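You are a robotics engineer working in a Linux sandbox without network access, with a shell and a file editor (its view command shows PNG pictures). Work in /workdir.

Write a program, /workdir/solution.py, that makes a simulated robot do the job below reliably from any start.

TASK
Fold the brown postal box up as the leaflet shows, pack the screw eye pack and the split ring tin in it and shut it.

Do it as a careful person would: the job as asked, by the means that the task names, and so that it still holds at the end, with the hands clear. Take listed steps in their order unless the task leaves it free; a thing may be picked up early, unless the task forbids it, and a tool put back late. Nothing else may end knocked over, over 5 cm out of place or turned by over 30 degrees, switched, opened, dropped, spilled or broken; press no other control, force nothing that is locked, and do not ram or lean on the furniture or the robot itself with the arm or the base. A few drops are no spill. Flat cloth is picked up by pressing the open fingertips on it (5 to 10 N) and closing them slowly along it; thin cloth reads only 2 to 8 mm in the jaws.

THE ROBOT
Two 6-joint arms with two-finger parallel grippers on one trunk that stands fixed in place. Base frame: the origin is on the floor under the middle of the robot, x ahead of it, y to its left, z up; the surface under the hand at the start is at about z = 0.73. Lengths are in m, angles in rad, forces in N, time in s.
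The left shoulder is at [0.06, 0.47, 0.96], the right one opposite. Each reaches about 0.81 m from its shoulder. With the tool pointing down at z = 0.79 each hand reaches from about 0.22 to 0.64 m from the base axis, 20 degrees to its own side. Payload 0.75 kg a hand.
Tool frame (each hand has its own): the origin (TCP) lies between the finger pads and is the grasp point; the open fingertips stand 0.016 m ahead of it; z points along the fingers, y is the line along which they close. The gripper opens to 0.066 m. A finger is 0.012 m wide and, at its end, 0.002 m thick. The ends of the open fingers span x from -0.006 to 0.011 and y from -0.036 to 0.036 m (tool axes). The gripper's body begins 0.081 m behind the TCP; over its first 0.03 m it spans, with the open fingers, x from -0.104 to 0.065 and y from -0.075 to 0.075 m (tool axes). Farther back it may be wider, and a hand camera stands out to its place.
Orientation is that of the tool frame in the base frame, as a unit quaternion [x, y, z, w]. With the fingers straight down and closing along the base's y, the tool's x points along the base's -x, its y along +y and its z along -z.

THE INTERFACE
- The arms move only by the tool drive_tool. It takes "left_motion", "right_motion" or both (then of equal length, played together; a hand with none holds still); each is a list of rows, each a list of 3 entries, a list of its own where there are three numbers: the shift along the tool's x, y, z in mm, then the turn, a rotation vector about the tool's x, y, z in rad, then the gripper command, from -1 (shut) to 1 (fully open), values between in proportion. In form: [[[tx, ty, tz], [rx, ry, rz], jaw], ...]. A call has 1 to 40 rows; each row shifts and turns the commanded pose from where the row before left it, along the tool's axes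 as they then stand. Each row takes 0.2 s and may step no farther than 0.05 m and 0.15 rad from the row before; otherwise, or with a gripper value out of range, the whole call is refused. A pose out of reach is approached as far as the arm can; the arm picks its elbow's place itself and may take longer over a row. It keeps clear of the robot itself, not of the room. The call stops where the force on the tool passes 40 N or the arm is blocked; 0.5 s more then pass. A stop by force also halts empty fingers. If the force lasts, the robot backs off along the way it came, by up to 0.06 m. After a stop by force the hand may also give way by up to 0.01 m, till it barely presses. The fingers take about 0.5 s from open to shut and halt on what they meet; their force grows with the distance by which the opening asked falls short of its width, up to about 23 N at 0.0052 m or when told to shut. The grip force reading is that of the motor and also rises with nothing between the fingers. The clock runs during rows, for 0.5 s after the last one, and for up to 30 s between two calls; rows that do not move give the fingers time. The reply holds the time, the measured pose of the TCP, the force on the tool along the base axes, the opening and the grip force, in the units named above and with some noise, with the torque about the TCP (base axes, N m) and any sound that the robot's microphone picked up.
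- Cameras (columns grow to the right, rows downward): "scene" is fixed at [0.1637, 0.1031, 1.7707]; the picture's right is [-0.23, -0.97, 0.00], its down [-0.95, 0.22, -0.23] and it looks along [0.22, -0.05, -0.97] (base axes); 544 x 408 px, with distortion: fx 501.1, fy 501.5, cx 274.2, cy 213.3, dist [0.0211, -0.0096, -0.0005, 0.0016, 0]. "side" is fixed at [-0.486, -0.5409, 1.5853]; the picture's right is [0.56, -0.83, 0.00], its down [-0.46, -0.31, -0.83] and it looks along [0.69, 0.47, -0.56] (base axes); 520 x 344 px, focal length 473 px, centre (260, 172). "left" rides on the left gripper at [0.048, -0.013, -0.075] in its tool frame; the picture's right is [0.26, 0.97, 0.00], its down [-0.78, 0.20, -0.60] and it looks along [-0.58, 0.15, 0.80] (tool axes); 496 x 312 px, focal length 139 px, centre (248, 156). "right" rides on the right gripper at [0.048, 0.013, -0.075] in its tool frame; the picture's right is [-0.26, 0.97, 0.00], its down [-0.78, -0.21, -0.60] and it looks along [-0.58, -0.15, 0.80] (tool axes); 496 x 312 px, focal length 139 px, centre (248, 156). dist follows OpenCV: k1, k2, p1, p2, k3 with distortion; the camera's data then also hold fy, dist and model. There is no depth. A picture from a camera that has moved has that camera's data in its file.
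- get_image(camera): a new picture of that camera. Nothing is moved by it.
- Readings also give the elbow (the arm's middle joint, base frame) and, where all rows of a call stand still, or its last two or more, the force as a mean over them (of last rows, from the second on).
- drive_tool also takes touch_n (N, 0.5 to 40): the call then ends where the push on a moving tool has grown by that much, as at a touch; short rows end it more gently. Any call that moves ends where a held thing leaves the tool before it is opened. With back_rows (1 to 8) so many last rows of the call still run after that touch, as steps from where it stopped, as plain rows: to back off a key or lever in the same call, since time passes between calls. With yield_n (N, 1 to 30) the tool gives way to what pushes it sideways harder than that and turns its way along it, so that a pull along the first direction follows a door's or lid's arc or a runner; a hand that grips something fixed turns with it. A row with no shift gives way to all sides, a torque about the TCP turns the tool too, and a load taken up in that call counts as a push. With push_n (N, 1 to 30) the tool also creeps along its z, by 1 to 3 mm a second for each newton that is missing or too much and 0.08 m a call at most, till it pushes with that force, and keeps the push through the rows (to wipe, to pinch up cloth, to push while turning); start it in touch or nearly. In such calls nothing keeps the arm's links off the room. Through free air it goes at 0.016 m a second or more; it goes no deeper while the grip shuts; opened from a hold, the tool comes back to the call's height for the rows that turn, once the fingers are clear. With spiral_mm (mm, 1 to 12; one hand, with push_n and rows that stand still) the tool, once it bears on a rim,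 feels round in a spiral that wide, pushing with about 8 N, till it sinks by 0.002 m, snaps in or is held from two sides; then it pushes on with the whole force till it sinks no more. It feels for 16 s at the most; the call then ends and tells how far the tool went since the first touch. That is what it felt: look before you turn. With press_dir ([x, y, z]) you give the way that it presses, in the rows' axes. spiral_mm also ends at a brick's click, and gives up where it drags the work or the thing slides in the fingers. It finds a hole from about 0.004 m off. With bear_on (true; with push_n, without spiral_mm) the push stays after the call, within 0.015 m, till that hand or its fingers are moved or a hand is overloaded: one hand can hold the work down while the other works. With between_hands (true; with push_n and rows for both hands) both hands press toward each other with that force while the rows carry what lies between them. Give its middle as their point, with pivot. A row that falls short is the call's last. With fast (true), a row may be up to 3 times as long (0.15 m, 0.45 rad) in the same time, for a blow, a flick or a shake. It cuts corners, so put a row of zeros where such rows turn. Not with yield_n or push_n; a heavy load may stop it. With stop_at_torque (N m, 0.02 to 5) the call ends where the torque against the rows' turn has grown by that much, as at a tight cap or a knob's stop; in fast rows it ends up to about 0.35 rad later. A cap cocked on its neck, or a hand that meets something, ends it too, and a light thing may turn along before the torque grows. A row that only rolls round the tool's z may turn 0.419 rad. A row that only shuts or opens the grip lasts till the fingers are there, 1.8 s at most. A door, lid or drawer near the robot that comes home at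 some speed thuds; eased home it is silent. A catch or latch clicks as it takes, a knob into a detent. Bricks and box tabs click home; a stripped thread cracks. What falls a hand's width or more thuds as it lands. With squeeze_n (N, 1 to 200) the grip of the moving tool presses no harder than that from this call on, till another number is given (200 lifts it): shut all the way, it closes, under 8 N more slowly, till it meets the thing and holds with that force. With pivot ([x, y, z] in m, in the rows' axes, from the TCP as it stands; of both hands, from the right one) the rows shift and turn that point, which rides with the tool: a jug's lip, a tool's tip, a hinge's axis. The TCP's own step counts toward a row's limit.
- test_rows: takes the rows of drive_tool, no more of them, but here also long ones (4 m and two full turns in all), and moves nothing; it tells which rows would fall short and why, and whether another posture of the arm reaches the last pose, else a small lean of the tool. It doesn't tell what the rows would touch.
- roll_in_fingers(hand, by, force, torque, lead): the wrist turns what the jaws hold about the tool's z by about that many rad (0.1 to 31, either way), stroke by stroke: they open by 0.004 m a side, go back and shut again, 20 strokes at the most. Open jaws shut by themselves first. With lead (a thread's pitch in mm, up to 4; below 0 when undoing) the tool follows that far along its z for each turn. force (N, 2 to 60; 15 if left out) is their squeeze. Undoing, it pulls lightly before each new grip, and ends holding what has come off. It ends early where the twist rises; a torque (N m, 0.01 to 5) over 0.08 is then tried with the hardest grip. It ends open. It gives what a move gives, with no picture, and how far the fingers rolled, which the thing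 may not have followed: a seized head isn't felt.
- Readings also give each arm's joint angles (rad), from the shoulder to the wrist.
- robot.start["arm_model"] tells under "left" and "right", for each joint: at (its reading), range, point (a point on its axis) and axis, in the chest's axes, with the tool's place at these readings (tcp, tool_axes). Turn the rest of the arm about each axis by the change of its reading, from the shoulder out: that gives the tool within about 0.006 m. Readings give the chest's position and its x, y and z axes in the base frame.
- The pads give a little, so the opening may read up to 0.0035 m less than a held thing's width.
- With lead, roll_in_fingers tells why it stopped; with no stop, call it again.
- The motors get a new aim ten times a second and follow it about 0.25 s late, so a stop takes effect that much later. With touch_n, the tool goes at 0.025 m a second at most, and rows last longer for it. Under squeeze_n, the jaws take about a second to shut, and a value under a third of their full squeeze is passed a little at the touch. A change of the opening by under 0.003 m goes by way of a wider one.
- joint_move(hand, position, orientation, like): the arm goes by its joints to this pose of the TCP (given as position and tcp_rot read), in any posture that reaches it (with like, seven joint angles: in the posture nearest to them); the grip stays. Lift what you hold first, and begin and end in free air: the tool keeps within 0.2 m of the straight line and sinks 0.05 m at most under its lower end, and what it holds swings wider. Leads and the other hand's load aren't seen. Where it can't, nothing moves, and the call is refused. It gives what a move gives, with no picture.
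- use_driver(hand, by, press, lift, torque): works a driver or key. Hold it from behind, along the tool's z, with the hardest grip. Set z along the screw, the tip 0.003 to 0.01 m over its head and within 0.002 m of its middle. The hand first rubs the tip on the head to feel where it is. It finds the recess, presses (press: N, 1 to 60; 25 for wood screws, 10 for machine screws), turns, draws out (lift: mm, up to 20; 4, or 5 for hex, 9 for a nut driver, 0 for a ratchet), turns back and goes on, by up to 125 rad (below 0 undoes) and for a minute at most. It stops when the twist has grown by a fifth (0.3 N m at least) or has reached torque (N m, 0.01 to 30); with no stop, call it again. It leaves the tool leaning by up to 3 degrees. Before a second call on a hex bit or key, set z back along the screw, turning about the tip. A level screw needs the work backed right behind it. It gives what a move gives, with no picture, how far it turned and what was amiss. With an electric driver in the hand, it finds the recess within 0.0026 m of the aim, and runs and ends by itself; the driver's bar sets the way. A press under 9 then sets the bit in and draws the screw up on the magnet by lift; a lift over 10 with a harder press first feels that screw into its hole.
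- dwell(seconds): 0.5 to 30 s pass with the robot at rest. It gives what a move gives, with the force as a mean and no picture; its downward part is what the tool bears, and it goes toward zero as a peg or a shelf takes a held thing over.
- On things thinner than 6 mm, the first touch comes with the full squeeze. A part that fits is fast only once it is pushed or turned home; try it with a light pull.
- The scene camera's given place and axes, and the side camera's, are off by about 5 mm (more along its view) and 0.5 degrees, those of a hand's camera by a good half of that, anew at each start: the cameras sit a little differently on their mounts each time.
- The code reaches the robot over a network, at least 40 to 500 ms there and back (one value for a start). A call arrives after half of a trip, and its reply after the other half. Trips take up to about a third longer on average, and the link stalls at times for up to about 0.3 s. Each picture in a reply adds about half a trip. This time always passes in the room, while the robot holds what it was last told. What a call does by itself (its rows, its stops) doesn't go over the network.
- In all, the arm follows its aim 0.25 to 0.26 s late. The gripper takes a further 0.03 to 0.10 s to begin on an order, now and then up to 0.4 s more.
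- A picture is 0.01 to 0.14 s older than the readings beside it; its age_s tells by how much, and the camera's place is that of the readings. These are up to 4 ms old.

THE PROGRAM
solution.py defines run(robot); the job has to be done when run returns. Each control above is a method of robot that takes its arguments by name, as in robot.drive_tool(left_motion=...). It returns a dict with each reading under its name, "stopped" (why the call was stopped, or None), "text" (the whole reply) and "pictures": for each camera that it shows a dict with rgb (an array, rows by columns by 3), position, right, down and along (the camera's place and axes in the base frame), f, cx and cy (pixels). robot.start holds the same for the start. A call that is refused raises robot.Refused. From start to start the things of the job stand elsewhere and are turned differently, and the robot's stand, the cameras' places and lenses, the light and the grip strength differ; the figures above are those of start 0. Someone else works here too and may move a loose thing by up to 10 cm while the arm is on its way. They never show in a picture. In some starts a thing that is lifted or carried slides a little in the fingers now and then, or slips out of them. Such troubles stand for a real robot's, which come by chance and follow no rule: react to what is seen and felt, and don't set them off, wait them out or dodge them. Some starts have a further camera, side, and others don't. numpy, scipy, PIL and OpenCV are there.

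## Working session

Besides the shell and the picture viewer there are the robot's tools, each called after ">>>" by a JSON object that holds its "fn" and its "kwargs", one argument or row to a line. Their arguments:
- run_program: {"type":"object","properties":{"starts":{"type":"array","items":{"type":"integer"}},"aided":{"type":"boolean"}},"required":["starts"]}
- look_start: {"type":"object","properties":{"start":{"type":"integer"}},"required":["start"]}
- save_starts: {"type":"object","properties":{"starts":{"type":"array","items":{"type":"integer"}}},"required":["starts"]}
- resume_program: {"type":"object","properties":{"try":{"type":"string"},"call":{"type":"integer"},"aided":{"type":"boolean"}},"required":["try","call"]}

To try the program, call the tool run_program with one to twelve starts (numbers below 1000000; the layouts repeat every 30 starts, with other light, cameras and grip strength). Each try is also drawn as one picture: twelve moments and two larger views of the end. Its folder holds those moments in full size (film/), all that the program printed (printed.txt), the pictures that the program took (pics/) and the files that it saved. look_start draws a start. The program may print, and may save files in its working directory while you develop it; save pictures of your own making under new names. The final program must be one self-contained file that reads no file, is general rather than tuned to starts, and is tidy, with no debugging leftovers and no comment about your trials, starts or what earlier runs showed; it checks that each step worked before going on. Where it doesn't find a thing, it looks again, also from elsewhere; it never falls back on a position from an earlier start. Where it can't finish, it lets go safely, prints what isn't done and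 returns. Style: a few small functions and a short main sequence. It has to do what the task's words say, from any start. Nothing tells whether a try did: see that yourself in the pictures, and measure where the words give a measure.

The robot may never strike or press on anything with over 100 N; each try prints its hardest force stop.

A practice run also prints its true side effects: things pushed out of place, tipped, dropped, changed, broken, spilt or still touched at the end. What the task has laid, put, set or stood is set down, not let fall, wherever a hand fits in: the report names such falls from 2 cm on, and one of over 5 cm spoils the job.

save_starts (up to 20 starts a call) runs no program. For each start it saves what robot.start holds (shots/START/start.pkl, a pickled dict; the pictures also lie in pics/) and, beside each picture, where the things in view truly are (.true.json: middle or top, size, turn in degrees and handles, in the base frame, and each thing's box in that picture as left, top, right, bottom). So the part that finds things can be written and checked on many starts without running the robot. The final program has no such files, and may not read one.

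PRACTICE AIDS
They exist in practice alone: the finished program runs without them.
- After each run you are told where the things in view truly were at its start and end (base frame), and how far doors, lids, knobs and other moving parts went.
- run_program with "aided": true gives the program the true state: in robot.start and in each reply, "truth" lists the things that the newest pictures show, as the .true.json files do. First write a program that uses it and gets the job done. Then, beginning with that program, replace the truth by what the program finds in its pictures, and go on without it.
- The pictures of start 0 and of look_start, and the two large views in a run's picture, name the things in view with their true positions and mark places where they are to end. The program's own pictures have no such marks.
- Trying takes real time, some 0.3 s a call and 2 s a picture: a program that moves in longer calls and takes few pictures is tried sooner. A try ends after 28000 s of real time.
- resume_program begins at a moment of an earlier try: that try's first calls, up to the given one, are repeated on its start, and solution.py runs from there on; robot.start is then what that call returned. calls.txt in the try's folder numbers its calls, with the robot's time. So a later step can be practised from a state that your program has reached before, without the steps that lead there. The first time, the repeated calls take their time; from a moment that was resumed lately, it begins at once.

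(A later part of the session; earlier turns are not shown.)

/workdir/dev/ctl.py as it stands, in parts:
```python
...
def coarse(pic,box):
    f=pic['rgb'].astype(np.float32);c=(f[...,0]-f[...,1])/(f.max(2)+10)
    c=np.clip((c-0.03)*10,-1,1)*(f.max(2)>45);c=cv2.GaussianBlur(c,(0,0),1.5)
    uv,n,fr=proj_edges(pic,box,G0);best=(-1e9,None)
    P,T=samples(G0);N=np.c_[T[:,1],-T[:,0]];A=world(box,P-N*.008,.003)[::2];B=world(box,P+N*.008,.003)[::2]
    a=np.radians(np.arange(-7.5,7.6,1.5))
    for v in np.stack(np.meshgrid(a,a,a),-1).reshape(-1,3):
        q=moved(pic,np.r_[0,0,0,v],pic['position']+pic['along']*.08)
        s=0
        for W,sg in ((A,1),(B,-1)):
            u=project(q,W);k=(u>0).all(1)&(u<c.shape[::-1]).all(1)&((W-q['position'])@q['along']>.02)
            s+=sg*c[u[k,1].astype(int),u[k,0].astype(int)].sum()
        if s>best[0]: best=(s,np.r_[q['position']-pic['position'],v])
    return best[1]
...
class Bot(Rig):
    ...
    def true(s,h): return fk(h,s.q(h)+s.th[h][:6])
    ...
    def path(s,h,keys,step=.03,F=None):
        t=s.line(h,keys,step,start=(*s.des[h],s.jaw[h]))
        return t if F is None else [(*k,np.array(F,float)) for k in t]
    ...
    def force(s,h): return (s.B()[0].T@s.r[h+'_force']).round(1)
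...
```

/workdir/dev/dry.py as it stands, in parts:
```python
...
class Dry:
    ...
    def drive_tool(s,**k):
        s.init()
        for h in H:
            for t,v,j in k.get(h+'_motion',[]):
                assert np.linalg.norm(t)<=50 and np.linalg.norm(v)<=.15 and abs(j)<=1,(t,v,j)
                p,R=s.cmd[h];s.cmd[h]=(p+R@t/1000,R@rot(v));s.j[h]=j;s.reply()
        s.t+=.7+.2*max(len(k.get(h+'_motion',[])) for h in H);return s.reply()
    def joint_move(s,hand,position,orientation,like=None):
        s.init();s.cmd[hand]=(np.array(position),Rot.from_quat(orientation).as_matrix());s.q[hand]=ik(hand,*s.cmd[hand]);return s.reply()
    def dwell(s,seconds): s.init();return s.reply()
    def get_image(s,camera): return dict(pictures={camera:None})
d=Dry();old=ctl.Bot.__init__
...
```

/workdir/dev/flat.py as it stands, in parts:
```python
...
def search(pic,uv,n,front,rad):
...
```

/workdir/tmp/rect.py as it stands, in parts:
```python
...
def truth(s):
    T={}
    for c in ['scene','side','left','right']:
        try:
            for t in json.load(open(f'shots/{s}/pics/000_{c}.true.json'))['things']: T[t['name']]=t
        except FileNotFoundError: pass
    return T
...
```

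View /workdir/start0/pics/000_scene.png

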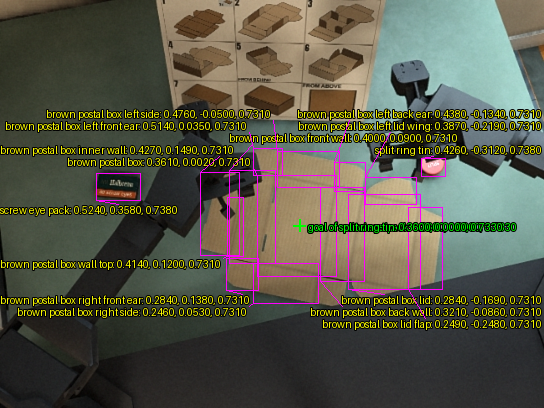

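View /workdir/start0/pics/000_side.png

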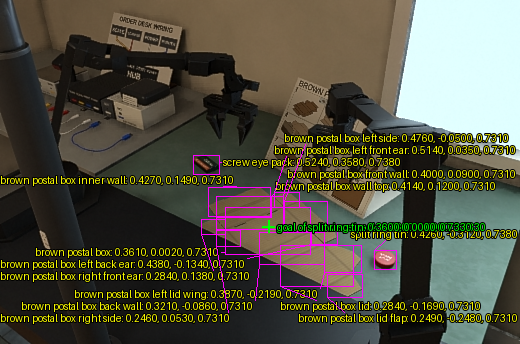

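```bash
cd /workdir; mkdir -p src; cat > src/a_model.py <<'EOF'
"""Fold a postal box from its flat blank, pack two things in it and shut it.

Lengths are in mm. The box frame lies on the table under the middle of the box's base: X points
toward the robot, Y toward the lid, Z up. It is mirrored where the lid lies to the left, so that
the same moves serve with the hands' parts exchanged.
"""
from collections import namedtuple

import cv2
import numpy as np
from scipy.ndimage import map_coordinates
from scipy.optimize import least_squares
from scipy.spatial.transform import Rotation

X, Y, Z = np.eye(3)
TABLE = 730.0


class Failed(Exception):
    """A step of the job could not be done."""


def unit(v):
    return np.asarray(v, float) / np.linalg.norm(v)


def rot(v):
    return cv2.Rodrigues(np.asarray(v, float))[0]


def rotvec(R):
    return Rotation.from_matrix(R).as_rotvec()


def axes(along, across):
    """Tool axes with z along one direction and y as near as may be to the other."""
    z = unit(along)
    y = unit(across - z * np.dot(across, z))
    return np.column_stack([np.cross(y, z), y, z])


def polar(degrees):
    return np.array([np.cos(np.radians(degrees)), np.sin(np.radians(degrees))])


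# ---------------------------------------------------------------------------------- the arms

SIDE = {"left": 1, "right": -1}
UPPER_ARM, FOREARM, HAND = np.array([60.0, 0, 300]), 300.0, 199.7
FLANGE = np.array([[0, 0, 1.0], [0, 1, 0], [-1, 0, 0]])
LIMITS = np.array([[-3.05, -1.81, 0.04, -3.05, -1.83, -3.05], [3.05, 1.22, 3.1, 3.05, 2.19, 3.05]])
SOFTNESS = np.array([13, 3.4, 3.4, 12, 16, 40]) * 1e-6  # rad per N mm
TIP = np.array([3.0, 0, 16])


def shoulder(side):
    return np.array([60.0, 470 * side, 960])


def chain(side, q):
    """The tool's place and axes, and a point and the direction of each joint's axis."""
    waist = rot(-side * q[0] * Z)
    upper = waist @ rot(q[1] * Y)
    fore = upper @ rot((q[2] - np.pi / 2) * Y)
    rolled = fore @ rot(-side * q[3] * X)
    R = rolled @ rot(q[4] * Y) @ rot(-side * q[5] * X) @ FLANGE
    elbow = shoulder(side) + upper @ UPPER_ARM
    wrist = elbow + FOREARM * fore[:, 0]
    points = [shoulder(side)] * 2 + [elbow] + [wrist] * 3
    turns = [-side * Z, waist[:, 1], waist[:, 1], -side * fore[:, 0], rolled[:, 1], -side * R[:, 2]]
    return wrist + HAND * R[:, 2], R, np.array(points), np.array(turns)


def forward(side, q):
    return chain(side, q)[:2]


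def inverse(side, p, R, near):
    """The joint angles within their limits and nearest to `near` that give this pose, or None."""
    w = p - HAND * R[:, 2] - shoulder(side)
    upper, crank = np.linalg.norm(UPPER_ARM), np.arctan2(UPPER_ARM[0], UPPER_ARM[2])
    cosine = (w @ w - upper ** 2 - FOREARM ** 2) / (2 * upper * FOREARM)
    if abs(cosine) > 1:
        return None
    heading, bend = np.arctan2(w[1], w[0]), np.arccos(cosine)
    lift = np.arctan2(np.hypot(w[0], w[1]), w[2]) - crank
    lift -= np.arctan2(FOREARM * np.sin(bend), upper + FOREARM * cosine)
    M = (rot(heading * Z) @ rot((lift + bend + crank - np.pi / 2) * Y)).T @ R @ FLANGE.T
    both = [np.array([-side * heading, lift, bend + crank,
                      -side * np.arctan2(s * M[1, 0], -s * M[2, 0]),
                      s * np.arccos(np.clip(M[0, 0], -1, 1)),
                      -side * np.arctan2(s * M[0, 1], s * M[0, 2])]) for s in (1, -1)]
    allowed = [q for q in both if (q > LIMITS[0]).all() and (q < LIMITS[1]).all()]
    return min(allowed, key=lambda q: abs(q - near).sum(), default=None)


def friction_band(side, q):
    """How far each joint rests from its command after turning up and after turning down."""
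    _, R, points, _ = chain(side, q)
    out = unit((points[3] - points[0]) * [1, 1, 0])
    load = (points[3] + points[2] / 2 - 1.5 * points[0] + 80 * R[:, 2]) @ out / 1000
    return (np.array([-5, 21 * load - 4.4, -1, -1, 0, -2]) / 1000,
            np.array([5, 60 * load, 12.5, 1, 6, 2]) / 1000)


def give(side, q, force):
    """How far each joint yields when the tool exerts this force."""
    p, _, points, turns = chain(side, q)
    return SOFTNESS * (np.cross(turns, p - points) @ force)


# ----------------------------------------------------------------------------------- the box

CARD = 3.0
Panel = namedtuple("Panel", "parent hinge out rim normals")


def panel(parent, hinge, out, corners):
    """A piece of card that points `out` from a crease `hinge` away from the base's middle."""
    corners = np.array(corners, float)
    rim, normals = [], []
    for a, b in zip(corners, np.roll(corners, -1, 0)):
        count = max(2, int(np.linalg.norm(b - a) / 5))
        normal = unit([b[1] - a[1], a[0] - b[0], 0])
        normal *= np.sign(normal[:2] @ (a - corners.mean(0)))
        rim += [[*point, 0] for point in np.linspace(a, b, count + 1)[:-1]]
        normals += [normal] * count
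    return Panel(parent, hinge * out + CARD / 2 * Z, out, np.array(rim), np.array(normals))


def strip(y0, half0, y1, half1):
    return [(half0, y0), (half1, y1), (-half1, y1), (-half0, y0)]


def blank():
    """The panels of the flat blank, each after the one that it hangs on."""
    side = np.array([(96.5, -63), (155.4, -63), (155.4, 63), (96.5, 63)])
    ear = np.array([(99, 63), (153.5, 63), (153.5, 103.2), (143.4, 123.2), (99, 123.2)])
    wing = np.array([(91.5, 132.8), (106.1, 136.1), (119.5, 147.9), (132, 166.1), (142.9, 187.8),
                     (142.9, 222), (91.5, 242.5)])
    panels = {
        "base": panel(None, 0, X, strip(-66.5, 96.5, 66.5, 96.5)),
        "front wall": panel("base", 66.5, -Y, strip(-66.5, 96.5, -125.5, 96.5)),
        "wall top": panel("front wall", 125.5, -Y, strip(-125.5, 93.7, -132, 93.7)),
        "inner wall": panel("wall top", 132, -Y, strip(-132, 93.7, -189.6, 90.8)),
        "back wall": panel("base", 66.5, Y, strip(66.5, 96.5, 126, 96.5)),
        "lid": panel("back wall", 126, Y, strip(126, 91.5, 248.5, 91.5)),
        "flap": panel("lid", 248.5, Y, strip(248.5, 87.3, 299.4, 75.4))}
    for name, s in (("near", 1), ("far", -1)):
        panels[f"{name} side"] = panel("base", 96.5, s * X, side * [s, 1])
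        panels[f"{name} front ear"] = panel(f"{name} side", 63, -Y, ear * [s, -1])
        panels[f"{name} back ear"] = panel(f"{name} side", 63, Y, ear * [s, 1])
        panels[f"{name} wing"] = panel("lid", 91.5, s * X, wing * [s, 1])
    return panels


PANELS = blank()


def box_frame(state):
    """Axes and origin of the box frame."""
    x, y, turn = state["place"]
    return rot(np.radians(turn) * Z) * [state["mirror"], 1, 1], np.array([x, y, TABLE])


def panel_poses(state):
    """For each panel, the rotation and shift that take it from the flat blank to where it is."""
    poses = {"base": box_frame(state)}
    for name, part in PANELS.items():
        if part.parent:
            R, t = poses[part.parent]
            fold = rot(np.radians(state[name]) * np.array([part.out[1], -part.out[0], 0]))
            poses[name] = R @ fold, t + R @ (part.hinge - fold @ part.hinge)
    return poses


EOF
cat > src/b_vision.py <<'EOF'
# ------------------------------------------------------------------------------ the pictures
# The state is a dict: "place" (x, y, turn) and "mirror" of the box, each crease's angle under its
# panel's name, "scene" (that camera's shift and turn) and, for each hand, the errors of its six
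# joint readings followed by the shift and turn of its camera on the mount.

View = namedtuple("View", "name rgb cardness focal centre origin axes joints")
Edges = namedtuple("Edges", "view owners points normals pixels")
ARM_SPREAD = np.array([0.03, 0.02, 0.02, 0.06, 0.06, 0.06, 2, 2, 3, 0.005, 0.005, 0.005])
SCENE_SPREAD = np.array([4, 4, 8, 0.008, 0.008, 0.008])
FINGER = np.array([(19.08, 53.52, -35), (7.88, 33.33, 16.42), (-1.72, 32.86, 15.16),
                   (-18.65, 37.25, -35)])


def make_view(name, picture, joints=None):
    """An undistorted picture with its camera; a hand camera's place is in the tool frame."""
    rgb, focal = np.asarray(picture["rgb"], np.float32), picture["f"]
    if "dist" in picture:
        lens = [np.array([[focal, 0, picture["cx"]], [0, fy, picture["cy"]], [0, 0, 1]])
                for fy in (picture["fy"], focal)]
        rgb = cv2.undistort(rgb, lens[0], np.array(picture["dist"], float), None, lens[1])
    if name in SIDE:
        origin = np.array([48.0, -13 * SIDE[name], -75])
        frame = axes([-0.577, 0.153 * SIDE[name], 0.802], [0.2565 * SIDE[name], 0.9665, 0])
        frame = np.column_stack([frame[:, 1], -frame[:, 0], frame[:, 2]])
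    else:
        origin = 1000 * np.array(picture["position"])
        frame = np.column_stack([picture[k] for k in ("right", "down", "along")])
    cardness = np.clip((redness(rgb) - 0.03) * 10, -1, 1) * (rgb.max(-1) > 45)
    centre = np.array([picture["cx"], picture["cy"]]) - 0.5
    return View(name, rgb, cardness, focal, centre, origin, frame, joints)


def redness(rgb):
    """Above zero on brown card, below zero on the green table."""
    return (rgb[..., 0] - rgb[..., 1]) / (rgb.max(-1) + 10)


def tool_pose(view, state):
    return forward(SIDE[view.name], view.joints + state[view.name][:6])


def camera(view, state):
    error = state[view.name][-6:]
    origin, frame = view.origin + error[:3], rot(error[3:]) @ view.axes
    if view.name in SIDE:
        p, R = tool_pose(view, state)
        return p + R @ origin, R @ frame
    return origin, frame


def project(view, state, points):
    """Pixels of these points; those behind the camera go far off the picture."""
    origin, frame = camera(view, state)
    d = (points - origin) @ frame
    return view.centre + view.focal * d[..., :2] / np.maximum(d[..., 2:], 2)


def sample(image, pixels, outside=0.0):
    at = [pixels[..., 1], pixels[..., 0]]
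    if image.ndim == 3:
        return np.stack([sample(layer, pixels, outside) for layer in np.moveaxis(image, 2, 0)], -1)
    return map_coordinates(image, at, order=1, cval=outside)


RIM = np.vstack([part.rim for part in PANELS.values()])
RIM_NORMALS = np.vstack([part.normals for part in PANELS.values()])
RIM_OWNERS = np.repeat(np.arange(len(PANELS)), [len(part.rim) for part in PANELS.values()])


def placed(poses, owners, points):
    """Points of the flat blank, moved along with the panels that own them."""
    R, t = (np.array(part)[owners] for part in zip(*poses.values()))
    return np.einsum("nij,...nj->...ni", R, points) + t


def silhouette(view, state):
    """The pixels that the box would cover."""
    mask = np.zeros(view.cardness.shape, np.float32)
    faces = placed(panel_poses(state), RIM_OWNERS, np.stack([RIM, RIM + CARD * Z]))
    pixels = np.round(16 * project(view, state, faces)).astype(np.int32)
    for owner in range(len(PANELS)):
        hull = cv2.convexHull(pixels[:, RIM_OWNERS == owner].reshape(-1, 2))
        cv2.fillConvexPoly(mask, hull, 1.0, shift=4)
    return mask


def overlap(views, state):
    """How well the box as believed covers card and spares the table, in pixels."""
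    return sum(float((silhouette(view, state) * view.cardness).sum()) for view in views)


def choose(views, state, options):
    """Adopt whichever of these changes to the state fits the pictures best."""
    state.update(max(options, key=lambda option: overlap(views, {**state, **option})))


def find_steps(view, level, pixels, normals, reach):
    """Where `level` falls most steeply along each normal, and the colours before and after."""
    along = np.arange(-reach - 3, reach + 3.1, 0.5)
    colours = sample(view.rgb, pixels[:, None] + normals[:, None] * along[:, None])
    values, rows = level(colours), np.arange(len(pixels))[:, None]
    best = (values[:, 4:-8] - values[:, 8:-4]).argmax(1)
    window = best[:, None] + np.arange(13)
    values, colours = values[rows, window], colours[rows, window]
    share = np.clip((values - values[:, -1:]) / (values[:, :1] - values[:, -1:] + 1e-6), 0, 1)
    offset = along[best] + 0.5 * (share.sum(1) - 0.5)
    return pixels + normals * offset[:, None], colours[:, 0], colours[:, -1]


def picture_normals(view, state, points, tangents, outward):
    """Pixels of edge points, and the edges' normals in the picture on the outward side."""
    pixels = project(view, state, points)
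    run = project(view, state, tangents) - pixels
    normals = run[..., ::-1] * [1, -1] / (np.linalg.norm(run, axis=-1, keepdims=True) + 1e-9)
    sign = np.sign(((project(view, state, outward) - pixels) * normals).sum(-1, keepdims=True))
    return pixels, normals * sign


def card_edges(view, state, reach):
    """Points of the box's outline, matched with steps from card to table in the picture."""
    poses = panel_poses(state)
    pixels, normals = picture_normals(view, state, *placed(poses, RIM_OWNERS, np.stack(
        [RIM, RIM + np.cross(Z, RIM_NORMALS), RIM + RIM_NORMALS])))
    upper = project(view, state, placed(poses, RIM_OWNERS, RIM + CARD * Z))
    raised = ((upper - pixels) * normals).sum(1, keepdims=True) > 0
    pixels, points = np.where(raised, upper, pixels), RIM + raised * CARD * Z
    free = sample(silhouette(view, state), pixels + 3 * normals, 1.0) == 0
    found, inside, outside = find_steps(view, lambda c: c[..., 0] - c[..., 1], pixels, normals, reach)
    good = (free & (redness(inside) > 0.07) & (redness(outside) < 0.02) & (inside.max(1) > 40)
            & (redness(inside) - redness(outside) > 0.15) & (outside.max(1) > 0.35 * inside.max(1)))
    return Edges(view, RIM_OWNERS[good], points[good], normals[good], found[good])


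def finger_edges(view, state, reach):
    """Points of the open fingers' outline, matched with steps from dark to bright."""
    spans = ((0.2, 0.92, 14), (0.25, 0.75, 5), (0.06, 0.8, 14))
    rows = [(m * (a + t * (b - a)), m * (b - a) / 100, m * (a + t * (b - a) - FINGER.mean(0)) / 100)
            for m in ([1, 1, 1], [1, -1, 1])
            for a, b, span in zip(FINGER, FINGER[1:], spans) for t in np.linspace(*span)]
    points, tangents, outward = np.moveaxis(rows, 1, 0)
    p, R = tool_pose(view, state)
    pixels, normals = picture_normals(
        view, state, *(p + np.stack([points, points + tangents, points + outward]) @ R.T))
    found, inside, outside = find_steps(view, lambda c: -c.mean(-1), pixels, normals, reach)
    good = outside.mean(1) > 1.6 * inside.mean(1) + 8
    return Edges(view, None, points[good], normals[good], found[good])


def misfit(matches, state):
    """Distances, in pixels, between the edges as believed and as seen."""
    poses, errors = panel_poses(state), []
    for view, owners, points, normals, pixels in matches:
        if owners is None:
            p, R = tool_pose(view, state)
            points, weight = p + points @ R.T, 2
        else:
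            points, weight = placed(poses, owners, points), 1
        errors.append(weight * ((project(view, state, points) - pixels) * normals).sum(1))
    return np.concatenate(errors)


def fit(views, state, spreads, prior=None, reaches=(8, 4, 2), finders=(card_edges,)):
    """Adjust the named parts of the state to the edges seen; returns how many edge points agree."""
    prior = {**state, **(prior or {})}
    mean = np.hstack([prior[name] for name in spreads])
    spread = np.hstack(list(spreads.values()))
    cuts = np.cumsum([np.size(value) for value in spreads.values()])[:-1]

    def unpack(x):
        parts = np.split(mean + x * spread, cuts)
        return {name: part if len(part) > 1 else part[0] for name, part in zip(spreads, parts)}

    def residuals(x):
        errors = misfit(matches, {**state, **unpack(x)}) / scale
        return np.r_[np.sign(errors) * np.sqrt(np.log1p(errors ** 2)), x]

    x = (np.hstack([state[name] for name in spreads]) - mean) / spread
    for reach in reaches:
        matches = [find(view, state, reach) for view in views for find in finders
                   if find is card_edges or view.name in SIDE]
        scale = max(0.6, reach / 4)
        x = least_squares(residuals, x, max_nfev=12, ftol=1e-4).x
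        state.update(unpack(x))
    return int((abs(misfit(matches, state)) < 1).sum())


CELL = 4.0
GRID = np.stack(np.meshgrid(np.arange(0, 900, CELL), np.arange(-750, 750, CELL)), -1)


def from_above(view, state, image, height):
    """A picture's values on the grid of the table, for things of this height."""
    points = np.dstack([GRID, np.full(GRID.shape[:2], TABLE + height)])
    return sample(image, project(view, state, points))


def template(outlines, turn, margin):
    """Weights that favour the inside of these outlines and disfavour a band round them."""
    half = int((max(np.linalg.norm(o, axis=1).max() for o in outlines) + margin) / CELL) + 2
    inside = np.zeros((2 * half + 1,) * 2, np.float32)
    for outline in outlines:
        cells = outline[:, :2] @ rot(np.radians(turn) * Z)[:2, :2].T / CELL + half
        cv2.fillPoly(inside, [np.round(16 * cells).astype(np.int32)], 1.0, shift=4)
    width = 2 * int(margin / CELL) + 1
    band = cv2.dilate(inside, cv2.getStructuringElement(cv2.MORPH_ELLIPSE, (width, width))) - inside
    return (inside / inside.sum() - band / band.sum()) / 2


def best_match(evidence, outlines, turns, margin):
    """Score and place (x, y, turn) where the outlines fit the map of evidence best."""
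    found = []
    for turn in turns:
        scores = cv2.filter2D(evidence, -1, template(outlines, turn, margin),
                              borderType=cv2.BORDER_CONSTANT)
        cell = np.unravel_index(scores.argmax(), scores.shape)
        found.append((scores[cell], np.r_[GRID[cell], turn]))
    return max(found, key=lambda match: match[0])


def new_state():
    state = {name: 0.0 for name, part in PANELS.items() if part.parent}
    state.update(place=np.zeros(3), mirror=1, scene=np.zeros(6), left=np.zeros(12), right=np.zeros(12))
    return state


def find_blank(views, state):
    """Search the whole table for the flat blank; returns how many edge points agree."""
    evidence = sum(from_above(view, state, view.cardness, CARD) for view in views) / len(views)
    _, state["place"] = best_match(evidence, [part.rim for part in PANELS.values()], range(0, 360, 4), 20)
    state["mirror"] = 1 if polar(state["place"][2])[0] < 0 else -1
    return fit(views, state, {"place": [20, 20, 5]})


EOF
cat > dev/build.sh <<'EOF'
#!/bin/bash
cd /workdir; cat src/[a-z]_*.py > dev/sol.py
EOF
chmod +x dev/build.sh; dev/build.sh
cat > tmp/t_find.py <<'EOF'
import sys,pickle,json,time; sys.path.insert(0,'/workdir/dev')
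from sol import *
np.set_printoptions(precision=1,suppress=True)
for s in range(30):
    st=pickle.load(open(f'shots/{s}/start.pkl','rb'))
    tr=json.load(open(f'shots/{s}/pics/000_scene.true.json'))
    tr=tr if isinstance(tr,list) else tr.get('things',tr)
    b=[t for t in tr if t['name']=='brown postal box'][0]
    S=new_state();v=make_view('scene',st['pictures']['scene']);t=time.time()
    n=find_blank([v],S)
    d=S['place']-np.r_[np.array(b['centre'][:2])*1000,b['yaw']];d[2]=(d[2]+180)%360-180
    print(s,n,d,S['mirror'],round(time.time()-t,1),end=' | ' if s%2==0 else '\n')
EOF
python3 tmp/t_find.py
```

```text
0 229 [ 3.8  4.6 -0.6] 1 0.7 | 1 242 [6.8 3.4 0.2] 1 0.7
2 139 [19.6 10.5  0.9] 1 0.7 | 3 188 [-10.5   9.1  -0.4] 1 0.7
4 240 [-2.6  6.  -0.1] 1 0.6 | 5 207 [-7.6 -5.1  0.4] 1 0.7
6 254 [-14.1   8.2   0.6] 1 0.7 | 7 152 [ -2.  -14.8   0.4] 1 0.7
8 146 [-17.    1.8  -0. ] 1 0.6 | 9 248 [-4.4  6.4 -0.1] 1 0.7
10 233 [ 0.8 -2.6  0.1] 1 0.7 | 11 215 [ 7.5  0.8 -0.2] 1 0.6
12 184 [-3.   3.2 -0.1] 1 0.8 | 13 250 [-3.1  8.1  0.6] 1 0.8
14 176 [10.8 -4.  -0.6] -1 0.8 | 15 156 [ 12.7 -14.9  -0. ] 1 0.8
16 224 [  2.  -11.   -0.6] 1 0.8 | 17 297 [-7.6 -7.5  0.1] 1 1.0
18 107 [11.7  8.2 -0.8] 1 1.1 | 19 244 [ 0.9  6.9 -0.2] 1 1.0
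20 127 [ 0.3 12.8  0.5] 1 0.7 | 21 204 [ 1.9 -0.9  0.3] 1 0.7
22 197 [ 2.1  0.2 -0.6] 1 0.6 | 23 215 [-15.7  -6.9   0.7] 1 0.7
24 226 [ 0.1  6.1 -0.3] 1 0.7 | 25 237 [ 2.8 -3.  -0.4] 1 0.8
26 173 [-4.1 -6.1 -0.1] 1 0.8 | 27 199 [ -5.  -12.   -0.1] 1 0.8
28 222 [-4.2  2.8  0.5] -1 0.8 | 29 242 [-12.6  -2.7  -0.2] 1 0.8
```

```bash
cd /workdir; cat > src/c_motion.py <<'EOF'
# ------------------------------------------------------------------------------------ moving
# A Key is where a tool is meant to be, with its jaw command and the force that it is to exert.
# It is reached along a straight line in steps of `step` mm a row, or by the joints if that is None.
# A Stance is a way to hold the tool in the box frame; `finger` picks the fingertip that is steered
# (0 for the point between them).

Key = namedtuple("Key", "p R jaw force step")
Stance = namedtuple("Stance", "along across jaw finger")
STROKE = 66.0


class Stopped(Failed):
    """A move was cut short."""


class Arm:
    def __init__(self, name, state):
        self.name, self.side, self.state = name, SIDE[name], state
        self.joints = self.read_pose = self.width = self.told = self.aim = None

    def read(self, reply):
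        self.read_pose = (1000 * np.array(reply[f"{self.name}_position"]),
                          Rotation.from_quat(reply[f"{self.name}_tcp_rot"]).as_matrix())
        self.joints = np.delete(reply[f"{self.name}_joint angles"], 2)
        finer = inverse(self.side, *self.read_pose, self.joints)
        if finer is not None and abs(finer - self.joints).max() < 0.003:
            self.joints = finer
        self.width = 1000 * reply[f"{self.name}_grip_width"]

    def offsets(self):
        return self.state[self.name][:6]

    def pose(self):
        return forward(self.side, self.joints + self.offsets())

    def solve(self, p, R, near):
        q = inverse(self.side, p, R, near)
        if q is None:
            raise Failed(f"the {self.name} hand cannot reach {p.round()}")
        return q

    def restart(self, told, jaw):
        """Go on from where the arm is, which was commanded to the pose `told`."""
        self.told, self.aim = told, Key(*self.pose(), jaw, np.zeros(3), None)

    def waypoints(self, keys):
        """True joint angles, jaw command and force for each row on the way through these keys."""
        q, rows = self.solve(*self.aim[:2], self.joints + self.offsets()), []
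        for last, key in zip([self.aim] + keys, keys):
            turn, start = rotvec(last.R.T @ key.R), q
            needs = [1, np.linalg.norm(key.p - last.p) / (key.step or 40), np.linalg.norm(turn) / 0.12,
                     np.linalg.norm(key.force - last.force) / 5, abs(key.jaw - last.jaw) * 1.5]
            if key.step is None:
                goal = self.solve(key.p, key.R, q)
                needs.append(abs(goal - start).max() / 0.16)
            for t in np.linspace(0, 1, int(np.ceil(max(needs))) + 1)[1:]:
                if key.step is None:
                    q = start + t * (goal - start)
                else:
                    q = self.solve(last.p + t * (key.p - last.p), last.R @ rot(t * turn), q)
                rows.append((q, last.jaw + t * (key.jaw - last.jaw), last.force + t * (key.force - last.force)))
        return rows

    def commands(self, keys):
        """The poses to command, allowing for the readings' errors, joint friction and softness."""
        lag = self.joints - self.solve(*self.told, self.joints)
        last, poses = self.solve(*self.aim[:2], self.joints + self.offsets()), []
        for q, jaw, force in self.waypoints(keys):
            yielded, (rising, falling) = give(self.side, q, force), friction_band(self.side, q)
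            moving = abs(q - last) > 8e-4
            urge, last = np.where(moving, q - last, yielded), np.where(moving, q, last)
            lag = np.where(urge > 8e-4, rising, np.where(urge < -8e-4, falling, np.clip(lag, rising, falling)))
            poses.append((*forward(self.side, q - self.offsets() - lag + yielded), jaw))
        return poses


def relative_rows(start, poses, splits):
    """drive_tool rows from the pose `start` through these poses, each step cut into equal parts."""
    rows = []
    for (p0, R0, *_), (p1, R1, jaw), parts in zip([start] + poses, poses, splits):
        turn = rotvec(R0.T @ R1) / parts
        rows += [[((R0 @ rot(i * turn)).T @ (p1 - p0) / parts).tolist(), turn.tolist(), float(np.clip(jaw, -1, 1))]
                 for i in range(parts)]
    return rows


def parts_needed(start, poses):
    return [int(max(np.linalg.norm(p1 - p0) / 48, np.linalg.norm(rotvec(R0.T @ R1)) / 0.145)) + 1
            for (p0, R0, *_), (p1, R1, _) in zip([start] + poses, poses)]


class Cell:
    """The robot with what is known of its arms, its cameras and the box."""

    def __init__(self, robot):
        self.robot, self.state = robot, new_state()
        self.arms = [Arm(name, self.state) for name in SIDE]
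        self.sounds = ""

    @property
    def front(self):
        """The arm on the side of the box's front wall."""
        return self.arms[self.state["mirror"] < 0]

    @property
    def back(self):
        """The arm on the side of the lid."""
        return self.arms[self.state["mirror"] > 0]

    def read(self, reply):
        for arm in self.arms:
            arm.read(reply)

    def jump(self, arm, p, R):
        """Move by the robot's own joint move, after which the commanded pose is known exactly."""
        like = arm.solve(p, R, np.array([0.5, 0, 1.5, 0, 1.5, 0.5]))
        self.read(self.robot.joint_move(
            hand=arm.name, position=(p / 1000).tolist(), like=np.insert(like, 2, 0).tolist(),
            orientation=Rotation.from_matrix(R).as_quat().tolist()))
        arm.restart((p, R), arm.aim.jaw if arm.aim else 1)

    def move(self, plans):
        """Take each arm through its keys; the arms move together."""
        poses = {arm: arm.commands(keys) for arm, keys in plans.items()}
        length = max(map(len, poses.values()))
        poses = {arm: track + track[-1:] * (length - len(track)) for arm, track in poses.items()}
        splits = np.max([parts_needed(arm.told, track) for arm, track in poses.items()], 0)
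        rows = {f"{arm.name}_motion": relative_rows(arm.told, track, splits) for arm, track in poses.items()}
        for first in range(0, splits.sum(), 40):
            reply = self.robot.drive_tool(**{name: r[first:first + 40] for name, r in rows.items()})
            self.read(reply)
            if reply["stopped"]:
                for arm in plans:
                    arm.restart(arm.read_pose, np.clip(2 * arm.width / STROKE - 1, -1, 1))
                raise Stopped(reply["stopped"])
        for arm, keys in plans.items():
            arm.told, arm.aim = poses[arm][-1][:2], keys[-1]

    def wait(self, seconds):
        self.read(self.robot.dwell(seconds=seconds))

    def finger_offset(self, finger, width):
        return TIP + self.state["mirror"] * finger * (width / 2 + 1) * Y

    def key(self, stance, tip, step=None, force=(0, 0, 0)):
        """The key that puts the stance's fingertip at this point of the box frame."""
        frame, origin = box_frame(self.state)
        R = axes(frame @ stance.along, self.state["mirror"] * frame @ stance.across)
        offset = self.finger_offset(stance.finger, STROKE * (stance.jaw + 1) / 2)
        return Key(origin + frame @ tip - R @ offset, R, stance.jaw, frame @ force, step)

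    def tip(self, arm, finger=0):
        """Where a fingertip is in the box frame."""
        (frame, origin), (p, R) = box_frame(self.state), arm.pose()
        return (p + R @ self.finger_offset(finger, arm.width) - origin) @ frame

    def view(self, name):
        picture = self.robot.get_image(camera=name)["pictures"][name]
        return make_view(name, picture, next((arm.joints for arm in self.arms if arm.name == name), None))

    def views(self):
        return [self.view(name) for name in ("scene", *SIDE)]


def free_key(p, R, jaw=1, step=None):
    return Key(np.array(p, float), R, jaw, np.zeros(3), step)


def rest_key(arm):
    return free_key([290, 350 * arm.side, 930], axes(-Z, Y))


EOF
cat > src/d_setup.py <<'EOF'
# ------------------------------------------------------------------------------ getting ready

# From the blank's middle: ahead, toward the hand's own side, height; the tool's lean; its roll.
SURVEY = [((0, 120, 170), (0, -0.2), 0.2), ((20, 100, 90), (0.1, -0.7), 1.2),
          ((-20, 20, 90), (0.5, -0.6), -0.2), ((0, 200, 80), (-0.3, -0.1), -0.9),
          ((-50, 200, 90), (0, 0.1), 1.3)]


def survey_key(cell, arm, shift, lean, roll):
    frame, origin = box_frame(cell.state)
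    p = origin + 50 * frame[:, 1] + np.multiply(shift, [1, arm.side, 1])
    p[0] = np.clip(p[0], 300, 420)
    R = axes([lean[0], lean[1] * arm.side, -1], rot(-arm.side * roll * Z) @ Y)
    while np.linalg.norm(p - HAND * R[:, 2] - shoulder(arm.side)) > 570:
        p += 10 * unit((shoulder(arm.side) - p) * [1, 1, 0])
    return free_key(p, R, step=40)


def rough_offsets(view, state):
    """Bring a hand's first picture near enough to the blank for its edges to be matched."""
    for joint in (4, 3, 5, 0) * 2:
        choose([view], state, [{view.name: state[view.name] + step * np.eye(12)[joint]}
                               for step in np.linspace(-0.08, 0.08, 11) / (3 if joint == 0 else 1)])


def calibrate(cell):
    """Find the blank, and learn the errors of the arms and cameras from pictures of it."""
    state, views = cell.state, [cell.view("scene")]
    state.update(new_state())
    if find_blank(views, state) < 60:
        raise Failed("the flat box is not in sight")
    finders, zero = (card_edges, finger_edges), new_state()
    for arm in cell.arms:
        seen = []
        for station in SURVEY:
            cell.move({arm: [survey_key(cell, arm, *station)] * 2})
            seen.append(cell.view(arm.name))
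            if len(seen) == 1:
                rough_offsets(seen[0], state)
            fit(seen, state, {arm.name: ARM_SPREAD}, {arm.name: zero[arm.name]}, (12, 6, 3), finders)
        cell.move({arm: [rest_key(arm)]})
        views += seen
    spreads = {"left": ARM_SPREAD, "right": ARM_SPREAD, "scene": SCENE_SPREAD}
    agreeing = fit(views, state, {**spreads, "place": [30, 30, 3]}, {name: zero[name] for name in spreads},
                   (4, 3, 2, 2), finders)
    return agreeing


EOF
cat > dev/harness.py <<'EOF'
import sys,os,pickle,copy,re,traceback; sys.path.insert(0,'/workdir/dev')
import sol
from sol import *
np.set_printoptions(precision=1,suppress=True,linewidth=200)
def short(n):
    n=n.replace('brown postal box ','').replace('brown postal ','').replace('right ','near ').replace('left ','far ').replace('lid wing','wing').replace('lid flap','flap')
    return n
class Proxy:
    def __init__(s,robot): s._r=robot;s.start=robot.start;s.Refused=robot.Refused;s.calls=0;s.truth={};s.log=[];s.last=None;s.take(robot.start);s.cell=None
    def take(s,r):
        for t in r.get('truth',[]): s.truth[short(t['name'])]=t
        if 'left_force' in r: s.last=r
    def __getattr__(s,name):
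        f=getattr(s._r,name)
        def call(**k):
            r=f(**k);s.calls+=1;s.take(r)
            e=dict(kind=name,args=k,r=r,call=s.calls)
            if name=='get_image' and s.cell: e.update(state=copy.deepcopy(s.cell.state),joints={a.name:a.joints for a in s.cell.arms})
            s.log.append(e)
            bad=[l for l in r['text'].split('\n') if re.search('reach|sound|heard|short',l)]
            if r.get('stopped') or bad: print('  !',s.calls,r.get('stopped'),bad)
            return r
        return call
class Dev(Cell):
    dry=False
    def __init__(s,robot,resume=None):
        px=Proxy(robot);Cell.__init__(s,px);s.marks={}
        if resume:
            st=pickle.load(open(f'/workdir/runs/{resume[0]}/marks.pkl','rb'))[resume[1]]
            px.calls,tr,px.last=st.pop('_px');px.truth={**tr,**px.truth};s.__dict__.update(st)
        px.cell=s
        if hasattr(robot,'attach'): robot.attach(s)
    def mark(s,name):
        d={k:v for k,v in s.__dict__.items() if k not in('robot','marks')}
        d['_px']=(s.robot.calls,s.robot.truth,{k:v for k,v in s.robot.last.items() if k!='pictures'})
        s.marks[name]=copy.deepcopy(d);pickle.dump(s.marks,open('marks.pkl','wb'));print('MARK',name,s.robot.calls,'t',round(s.robot.last['time']))
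    def save(s): pickle.dump(s.robot.log,open('log.pkl','wb'))
    def force(s,arm): return np.array(s.robot.last[arm.name+'_force'])@box_frame(s.state)[0]
    def tplace(s):
        b=s.robot.truth['box'];return np.r_[np.array(b['centre'][:2])*1000,b['yaw']]
    def tangles(s):
        A={n:t['now'] for n,t in s.robot.truth.items() if 'now' in t}
        if s.state['mirror']<0: A={n.replace('near','@').replace('far','near').replace('@','far'):v for n,v in A.items()}
        return A
    def err(s):
        d=s.tplace()-s.state['place'];d[2]=(d[2]+180)%360-180;d[:2]=np.r_[d[:2],0]@box_frame(s.state)[0][:,:2];return d
    def show(s,tag='',cams=('scene',),sync=False):
        if s.dry: return
        for c in cams: s.view(c)
        A=s.tangles()
        print(tag,' '.join(f"{''.join(w[0] for w in n.split()) if ' ' in n else n}={v:.0f}" for n,v in sorted(A.items()) if abs(v)>.6),'| off',s.err(),'tilt',s.robot.truth['box']['tilt'])
        if sync: s.state.update(A)
def harness(main,resume=None):
    def run(robot):
        c=Dev(robot,resume)
        try: main(c)
        except Failed: print(traceback.format_exc()[-700:])
        finally: c.save()
    return run
EOF
dev/build.sh
cat > solution.py <<'EOF'
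import sys; sys.path.insert(0,'/workdir/dev')
from harness import *
def main(c):
    for a in c.arms: c.jump(a,*rest_key(a)[:2])
    import time;t=time.process_time()
    print(calibrate(c),round(time.process_time()-t,1))
    for h in SIDE: print(np.degrees(c.state[h][:6]),c.state[h][6:9])
    c.show('cal');c.mark('cal')
run=harness(main)
EOF
```

```text
(no output)
```

>>> {"fn": "run_program", "kwargs": {
  "starts": [21,14,2],
  "aided": true
}}

```text
start 21: the program crashed; ended at 0 s after 0 calls; force stops 0; side effects: none; picture: runs/022_start21/film.png
truly, at the start (base frame, m): brown postal box middle [0.38, 0.053, 0.731], turned -175.0 degrees; screw eye pack middle [0.415, 0.415, 0.738], turned 89.0 degrees; brown postal box inside top [0.38, 0.051, 0.733], turned -175.0 degrees; split ring tin middle [0.426, -0.306, 0.738], turned 172.0 degrees; brown postal box inner wall middle [0.366, 0.214, 0.731], turned to -0.0 degrees (shut 90.0, open 0.0); brown postal box wall top middle [0.369, 0.181, 0.731], turned to -0.0 degrees (shut 90.0, open 0.0); brown postal box front wall middle [0.372, 0.149, 0.731], turned to -0.0 degrees (shut 90.0, open 0.0); brown postal box lid middle [0.396, -0.134, 0.731], turned to -0.0 degrees (shut 90.0, open 0.0); brown postal box back wall middle [0.388, -0.043, 0.731], turned to -0.0 degrees (shut 90.0, open 0.0); brown postal box right lid wing middle [0.283, -0.147, 0.731], turned to 0.0 degrees (shut 90.0, open 0.0); brown postal box right back ear middle [0.262, -0.051, 0.731], turned to 0.0 degrees (shut 90.0, open 0.0); brown postal box right front ear middle [0.246, 0.134, 0.731], turned to -0.0 degrees (shut 90.0, open 0.0); brown postal box left front ear middle [0.497, 0.156, 0.731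], turned to -0.0 degrees (shut 90.0, open 0.0); brown postal box lid flap middle [0.404, -0.22, 0.731], turned to -0.0 degrees (shut 90.0, open 0.0); brown postal box right side middle [0.254, 0.042, 0.731], turned to -0.0 degrees (shut 90.0, open 0.0); brown postal box left lid wing middle [0.51, -0.127, 0.731], turned to 0.0 degrees (shut 90.0, open 0.0)
truly, at the end (base frame, m): brown postal box middle [0.38, 0.053, 0.731], turned -175.0 degrees; screw eye pack middle [0.415, 0.415, 0.738], turned 89.0 degrees; brown postal box inside top [0.38, 0.051, 0.733], turned -175.0 degrees; split ring tin middle [0.426, -0.306, 0.738], turned 172.0 degrees; brown postal box inner wall middle [0.366, 0.214, 0.731], turned to -0.0 degrees (shut 90.0, open 0.0); brown postal box wall top middle [0.369, 0.181, 0.731], turned to -0.0 degrees (shut 90.0, open 0.0); brown postal box front wall middle [0.372, 0.149, 0.731], turned to -0.0 degrees (shut 90.0, open 0.0); brown postal box lid middle [0.396, -0.134, 0.731], turned to -0.0 degrees (shut 90.0, open 0.0); brown postal box back wall middle [0.388, -0.043, 0.731], turned to -0.0 degrees (shut 90.0, open 0.0); brown postal box right lid wing middle [0.283, -0.147, 0.731], turned to 0.0 degrees (shut 90.0, open 0.0); brown postal box right back ear middle [0.262, -0.051, 0.731], turned to 0.0 degrees (shut 90.0, open 0.0); brown postal box right front ear middle [0.246, 0.134, 0.731], turned to -0.0 degrees (shut 90.0, open 0.0); brown postal box left front ear middle [0.497, 0.156, 0.731], turned to -0.0 degrees (shut 90.0, open 0.0); brown postal box lid flap middle [0.404, -0.22, 0.731], turned to -0.0 degrees (shut 90.0, open 0.0); brown postal box right side middle [0.254, 0.042, 0.731], turned to -0.0 degrees (shut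 90.0, open 0.0); brown postal box left lid wing middle [0.51, -0.127, 0.731], turned to 0.0 degrees (shut 90.0, open 0.0)
truly, parts that move: brown postal box inner wall turns from 90 (shut) to 0 (open) degrees: -0 at the start, -0 to -0 on the way, -0 at the end; brown postal box wall top turns from 90 (shut) to 0 (open) degrees: -0 at the start, -0 to -0 on the way, -0 at the end; brown postal box front wall turns from 90 (shut) to 0 (open) degrees: -0 at the start, -0 to -0 on the way, -0 at the end; brown postal box lid turns from 90 (shut) to 0 (open) degrees: -0 at the start, -0 to -0 on the way, -0 at the end; brown postal box back wall turns from 90 (shut) to 0 (open) degrees: -0 at the start, -0 to -0 on the way, -0 at the end; brown postal box right lid wing turns from 90 (shut) to 0 (open) degrees: 0 at the start, 0 to 0 on the way, 0 at the end; brown postal box right back ear turns from 90 (shut) to 0 (open) degrees: 0 at the start, 0 to 0 on the way, 0 at the end; brown postal box right front ear turns from 90 (shut) to 0 (open) degrees: -0 at the start, -0 to -0 on the way, -0 at the end
Traceback (most recent call last):
  File "/workdir/dev/harness.py", line 55, in run
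    c=Dev(robot,resume)
  File "/workdir/dev/harness.py", line 32, in __init__
    if hasattr(robot,'attach'): robot.attach(s)
                                ~~~~~~~~~~~~^^^
TypeError: Robot.__getattr__.<locals>.call() takes 0 positional arguments but 1 was given

start 14: the program crashed; ended at 0 s after 0 calls; force stops 0; side effects: none; picture: runs/022_start14/film.png
truly, at the start (base frame, m): brown postal box middle [0.314, -0.06, 0.731], turned -30.0 degrees; screw eye pack middle [0.464, 0.271, 0.738], turned -25.0 degrees; brown postal box inside top [0.315, -0.059, 0.733], turned -30.0 degrees; split ring tin middle [0.422, -0.434, 0.738], turned 95.0 degrees; brown postal box right front ear middle [0.376, -0.204, 0.731], turned to -0.0 degrees (shut 90.0, open 0.0); brown postal box right side middle [0.423, -0.124, 0.731], turned to -0.0 degrees (shut 90.0, open 0.0); brown postal box inner wall middle [0.233, -0.199, 0.731], turned to 0.0 degrees (shut 90.0, open 0.0); brown postal box wall top middle [0.249, -0.171, 0.731], turned to 0.0 degrees (shut 90.0, open 0.0); brown postal box front wall middle [0.266, -0.143, 0.731], turned to -0.0 degrees (shut 90.0, open 0.0); brown postal box left back ear middle [0.253, 0.084, 0.731], turned to 0.0 degrees (shut 90.0, open 0.0); brown postal box left side middle [0.206, 0.004, 0.731], turned to -0.0 degrees (shut 90.0, open 0.0); brown postal box back wall middle [0.363, 0.023, 0.731], turned to -0.0 degrees (shut 90.0, open 0.0); brown postal box left lid wing middle [0.313, 0.162, 0.731], turned to 0.0 degrees (shut 90.0, open 0.0); brown postal box lid middle [0.409, 0.101, 0.731], turned to -0.0 degrees (shut 90.0, open 0.0); brown postal box left front ear middle [0.159, -0.076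, 0.731], turned to -0.0 degrees (shut 90.0, open 0.0); brown postal box right back ear middle [0.47, -0.044, 0.731], turned to 0.0 degrees (shut 90.0, open 0.0)
truly, at the end (base frame, m): brown postal box middle [0.314, -0.06, 0.731], turned -30.0 degrees; screw eye pack middle [0.464, 0.271, 0.738], turned -25.0 degrees; brown postal box inside top [0.315, -0.059, 0.733], turned -30.0 degrees; split ring tin middle [0.422, -0.434, 0.738], turned 95.0 degrees; brown postal box right front ear middle [0.376, -0.204, 0.731], turned to -0.0 degrees (shut 90.0, open 0.0); brown postal box right side middle [0.423, -0.124, 0.731], turned to -0.0 degrees (shut 90.0, open 0.0); brown postal box inner wall middle [0.233, -0.199, 0.731], turned to 0.0 degrees (shut 90.0, open 0.0); brown postal box wall top middle [0.249, -0.171, 0.731], turned to 0.0 degrees (shut 90.0, open 0.0); brown postal box front wall middle [0.266, -0.143, 0.731], turned to -0.0 degrees (shut 90.0, open 0.0); brown postal box left back ear middle [0.253, 0.084, 0.731], turned to 0.0 degrees (shut 90.0, open 0.0); brown postal box left side middle [0.206, 0.004, 0.731], turned to -0.0 degrees (shut 90.0, open 0.0); brown postal box back wall middle [0.363, 0.023, 0.731], turned to -0.0 degrees (shut 90.0, open 0.0); brown postal box left lid wing middle [0.313, 0.162, 0.731], turned to 0.0 degrees (shut 90.0, open 0.0); brown postal box lid middle [0.409, 0.101, 0.731], turned to -0.0 degrees (shut 90.0, open 0.0); brown postal box left front ear middle [0.159, -0.076, 0.731], turned to -0.0 degrees (shut 90.0, open 0.0); brown postal box right back ear middle [0.47, -0.044, 0.731], turned to 0.0 degrees (shut 90.0, open 0.0)
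truly, parts that move: brown postal box right front ear turns from 90 (shut) to 0 (open) degrees: -0 at the start, -0 to -0 on the way, -0 at the end; brown postal box right side turns from 90 (shut) to 0 (open) degrees: -0 at the start, -0 to -0 on the way, -0 at the end; brown postal box inner wall turns from 90 (shut) to 0 (open) degrees: 0 at the start, 0 to 0 on the way, 0 at the end; brown postal box wall top turns from 90 (shut) to 0 (open) degrees: 0 at the start, 0 to 0 on the way, 0 at the end; brown postal box front wall turns from 90 (shut) to 0 (open) degrees: -0 at the start, -0 to -0 on the way, -0 at the end; brown postal box left back ear turns from 90 (shut) to 0 (open) degrees: 0 at the start, 0 to 0 on the way, 0 at the end; brown postal box left side turns from 90 (shut) to 0 (open) degrees: -0 at the start, -0 to -0 on the way, -0 at the end; brown postal box back wall turns from 90 (shut) to 0 (open) degrees: -0 at the start, -0 to -0 on the way, -0 at the end
Traceback (most recent call last):
  File "/workdir/dev/harness.py", line 55, in run
    c=Dev(robot,resume)
  File "/workdir/dev/harness.py", line 32, in __init__
    if hasattr(robot,'attach'): robot.attach(s)
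                                ~~~~~~~~~~~~^^^
TypeError: Robot.__getattr__.<locals>.call() takes 0 positional arguments but 1 was given

start 2: the program crashed; ended at 0 s after 0 calls; force stops 0; side effects: none; picture: runs/022_start2/film.png
truly, at the start (base frame, m): brown postal box middle [0.422, 0.003, 0.731], turned -169.0 degrees; screw eye pack middle [0.512, 0.301, 0.738], turned 114.0 degrees; brown postal box inside top [0.422, 0.002, 0.733], turned -169.0 degrees; split ring tin middle [0.315, -0.342, 0.738], turned -164.0 degrees; brown postal box right back ear middle [0.317, -0.112, 0.731], turned to 0.0 degrees (shut 90.0, open 0.0); brown postal box right front ear middle [0.28, 0.07, 0.731], turned to -0.0 degrees (shut 90.0, open 0.0); brown postal box right lid wing middle [0.348, -0.205, 0.731], turned to 0.0 degrees (shut 90.0, open 0.0); brown postal box right side middle [0.298, -0.021, 0.731], turned to -0.0 degrees (shut 90.0, open 0.0); brown postal box back wall middle [0.441, -0.091, 0.731], turned to -0.0 degrees (shut 90.0, open 0.0); brown postal box lid middle [0.459, -0.18, 0.731], turned to -0.0 degrees (shut 90.0, open 0.0); brown postal box wall top middle [0.397, 0.13, 0.731], turned to -0.0 degrees (shut 90.0, open 0.0); brown postal box front wall middle [0.403, 0.098, 0.731], turned to -0.0 degrees (shut 90.0, open 0.0); brown postal box inner wall middle [0.39, 0.162, 0.731], turned to -0.0 degrees (shut 90.0, open 0.0); brown postal box lid flap middle [0.476, -0.265, 0.731], turned to -0.0 degrees (shut 90.0, open 0.0); brown postal box left back ear middle [0.564, -0.063, 0.731], turned to 0.0 degrees (shut 90.0, open 0.0); brown postal box left lid wing middle [0.571, -0.161, 0.731], turned to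 0.0 degrees (shut 90.0, open 0.0)
truly, at the end (base frame, m): brown postal box middle [0.422, 0.003, 0.731], turned -169.0 degrees; screw eye pack middle [0.512, 0.301, 0.738], turned 114.0 degrees; brown postal box inside top [0.422, 0.002, 0.733], turned -169.0 degrees; split ring tin middle [0.315, -0.342, 0.738], turned -164.0 degrees; brown postal box right back ear middle [0.317, -0.112, 0.731], turned to 0.0 degrees (shut 90.0, open 0.0); brown postal box right front ear middle [0.28, 0.07, 0.731], turned to -0.0 degrees (shut 90.0, open 0.0); brown postal box right lid wing middle [0.348, -0.205, 0.731], turned to 0.0 degrees (shut 90.0, open 0.0); brown postal box right side middle [0.298, -0.021, 0.731], turned to -0.0 degrees (shut 90.0, open 0.0); brown postal box back wall middle [0.441, -0.091, 0.731], turned to -0.0 degrees (shut 90.0, open 0.0); brown postal box lid middle [0.459, -0.18, 0.731], turned to -0.0 degrees (shut 90.0, open 0.0); brown postal box wall top middle [0.397, 0.13, 0.731], turned to -0.0 degrees (shut 90.0, open 0.0); brown postal box front wall middle [0.403, 0.098, 0.731], turned to -0.0 degrees (shut 90.0, open 0.0); brown postal box inner wall middle [0.39, 0.162, 0.731], turned to -0.0 degrees (shut 90.0, open 0.0); brown postal box lid flap middle [0.476, -0.265, 0.731], turned to -0.0 degrees (shut 90.0, open 0.0); brown postal box left back ear middle [0.564, -0.063, 0.731], turned to 0.0 degrees (shut 90.0, open 0.0); brown postal box left lid wing middle [0.571, -0.161, 0.731], turned to 0.0 degrees (shut 90.0, open 0.0)
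truly, parts that move: brown postal box right back ear turns from 90 (shut) to 0 (open) degrees: 0 at the start, 0 to 0 on the way, 0 at the end; brown postal box right front ear turns from 90 (shut) to 0 (open) degrees: -0 at the start, -0 to -0 on the way, -0 at the end; brown postal box right lid wing turns from 90 (shut) to 0 (open) degrees: 0 at the start, 0 to 0 on the way, 0 at the end; brown postal box right side turns from 90 (shut) to 0 (open) degrees: -0 at the start, -0 to -0 on the way, -0 at the end; brown postal box back wall turns from 90 (shut) to 0 (open) degrees: -0 at the start, -0 to -0 on the way, -0 at the end; brown postal box lid turns from 90 (shut) to 0 (open) degrees: -0 at the start, -0 to -0 on the way, -0 at the end; brown postal box wall top turns from 90 (shut) to 0 (open) degrees: -0 at the start, -0 to -0 on the way, -0 at the end; brown postal box front wall turns from 90 (shut) to 0 (open) degrees: -0 at the start, -0 to -0 on the way, -0 at the end
Traceback (most recent call last):
  File "/workdir/dev/harness.py", line 55, in run
    c=Dev(robot,resume)
  File "/workdir/dev/harness.py", line 32, in __init__
    if hasattr(robot,'attach'): robot.attach(s)
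                                ~~~~~~~~~~~~^^^
TypeError: Robot.__getattr__.<locals>.call() takes 0 positional arguments but 1 was given
```

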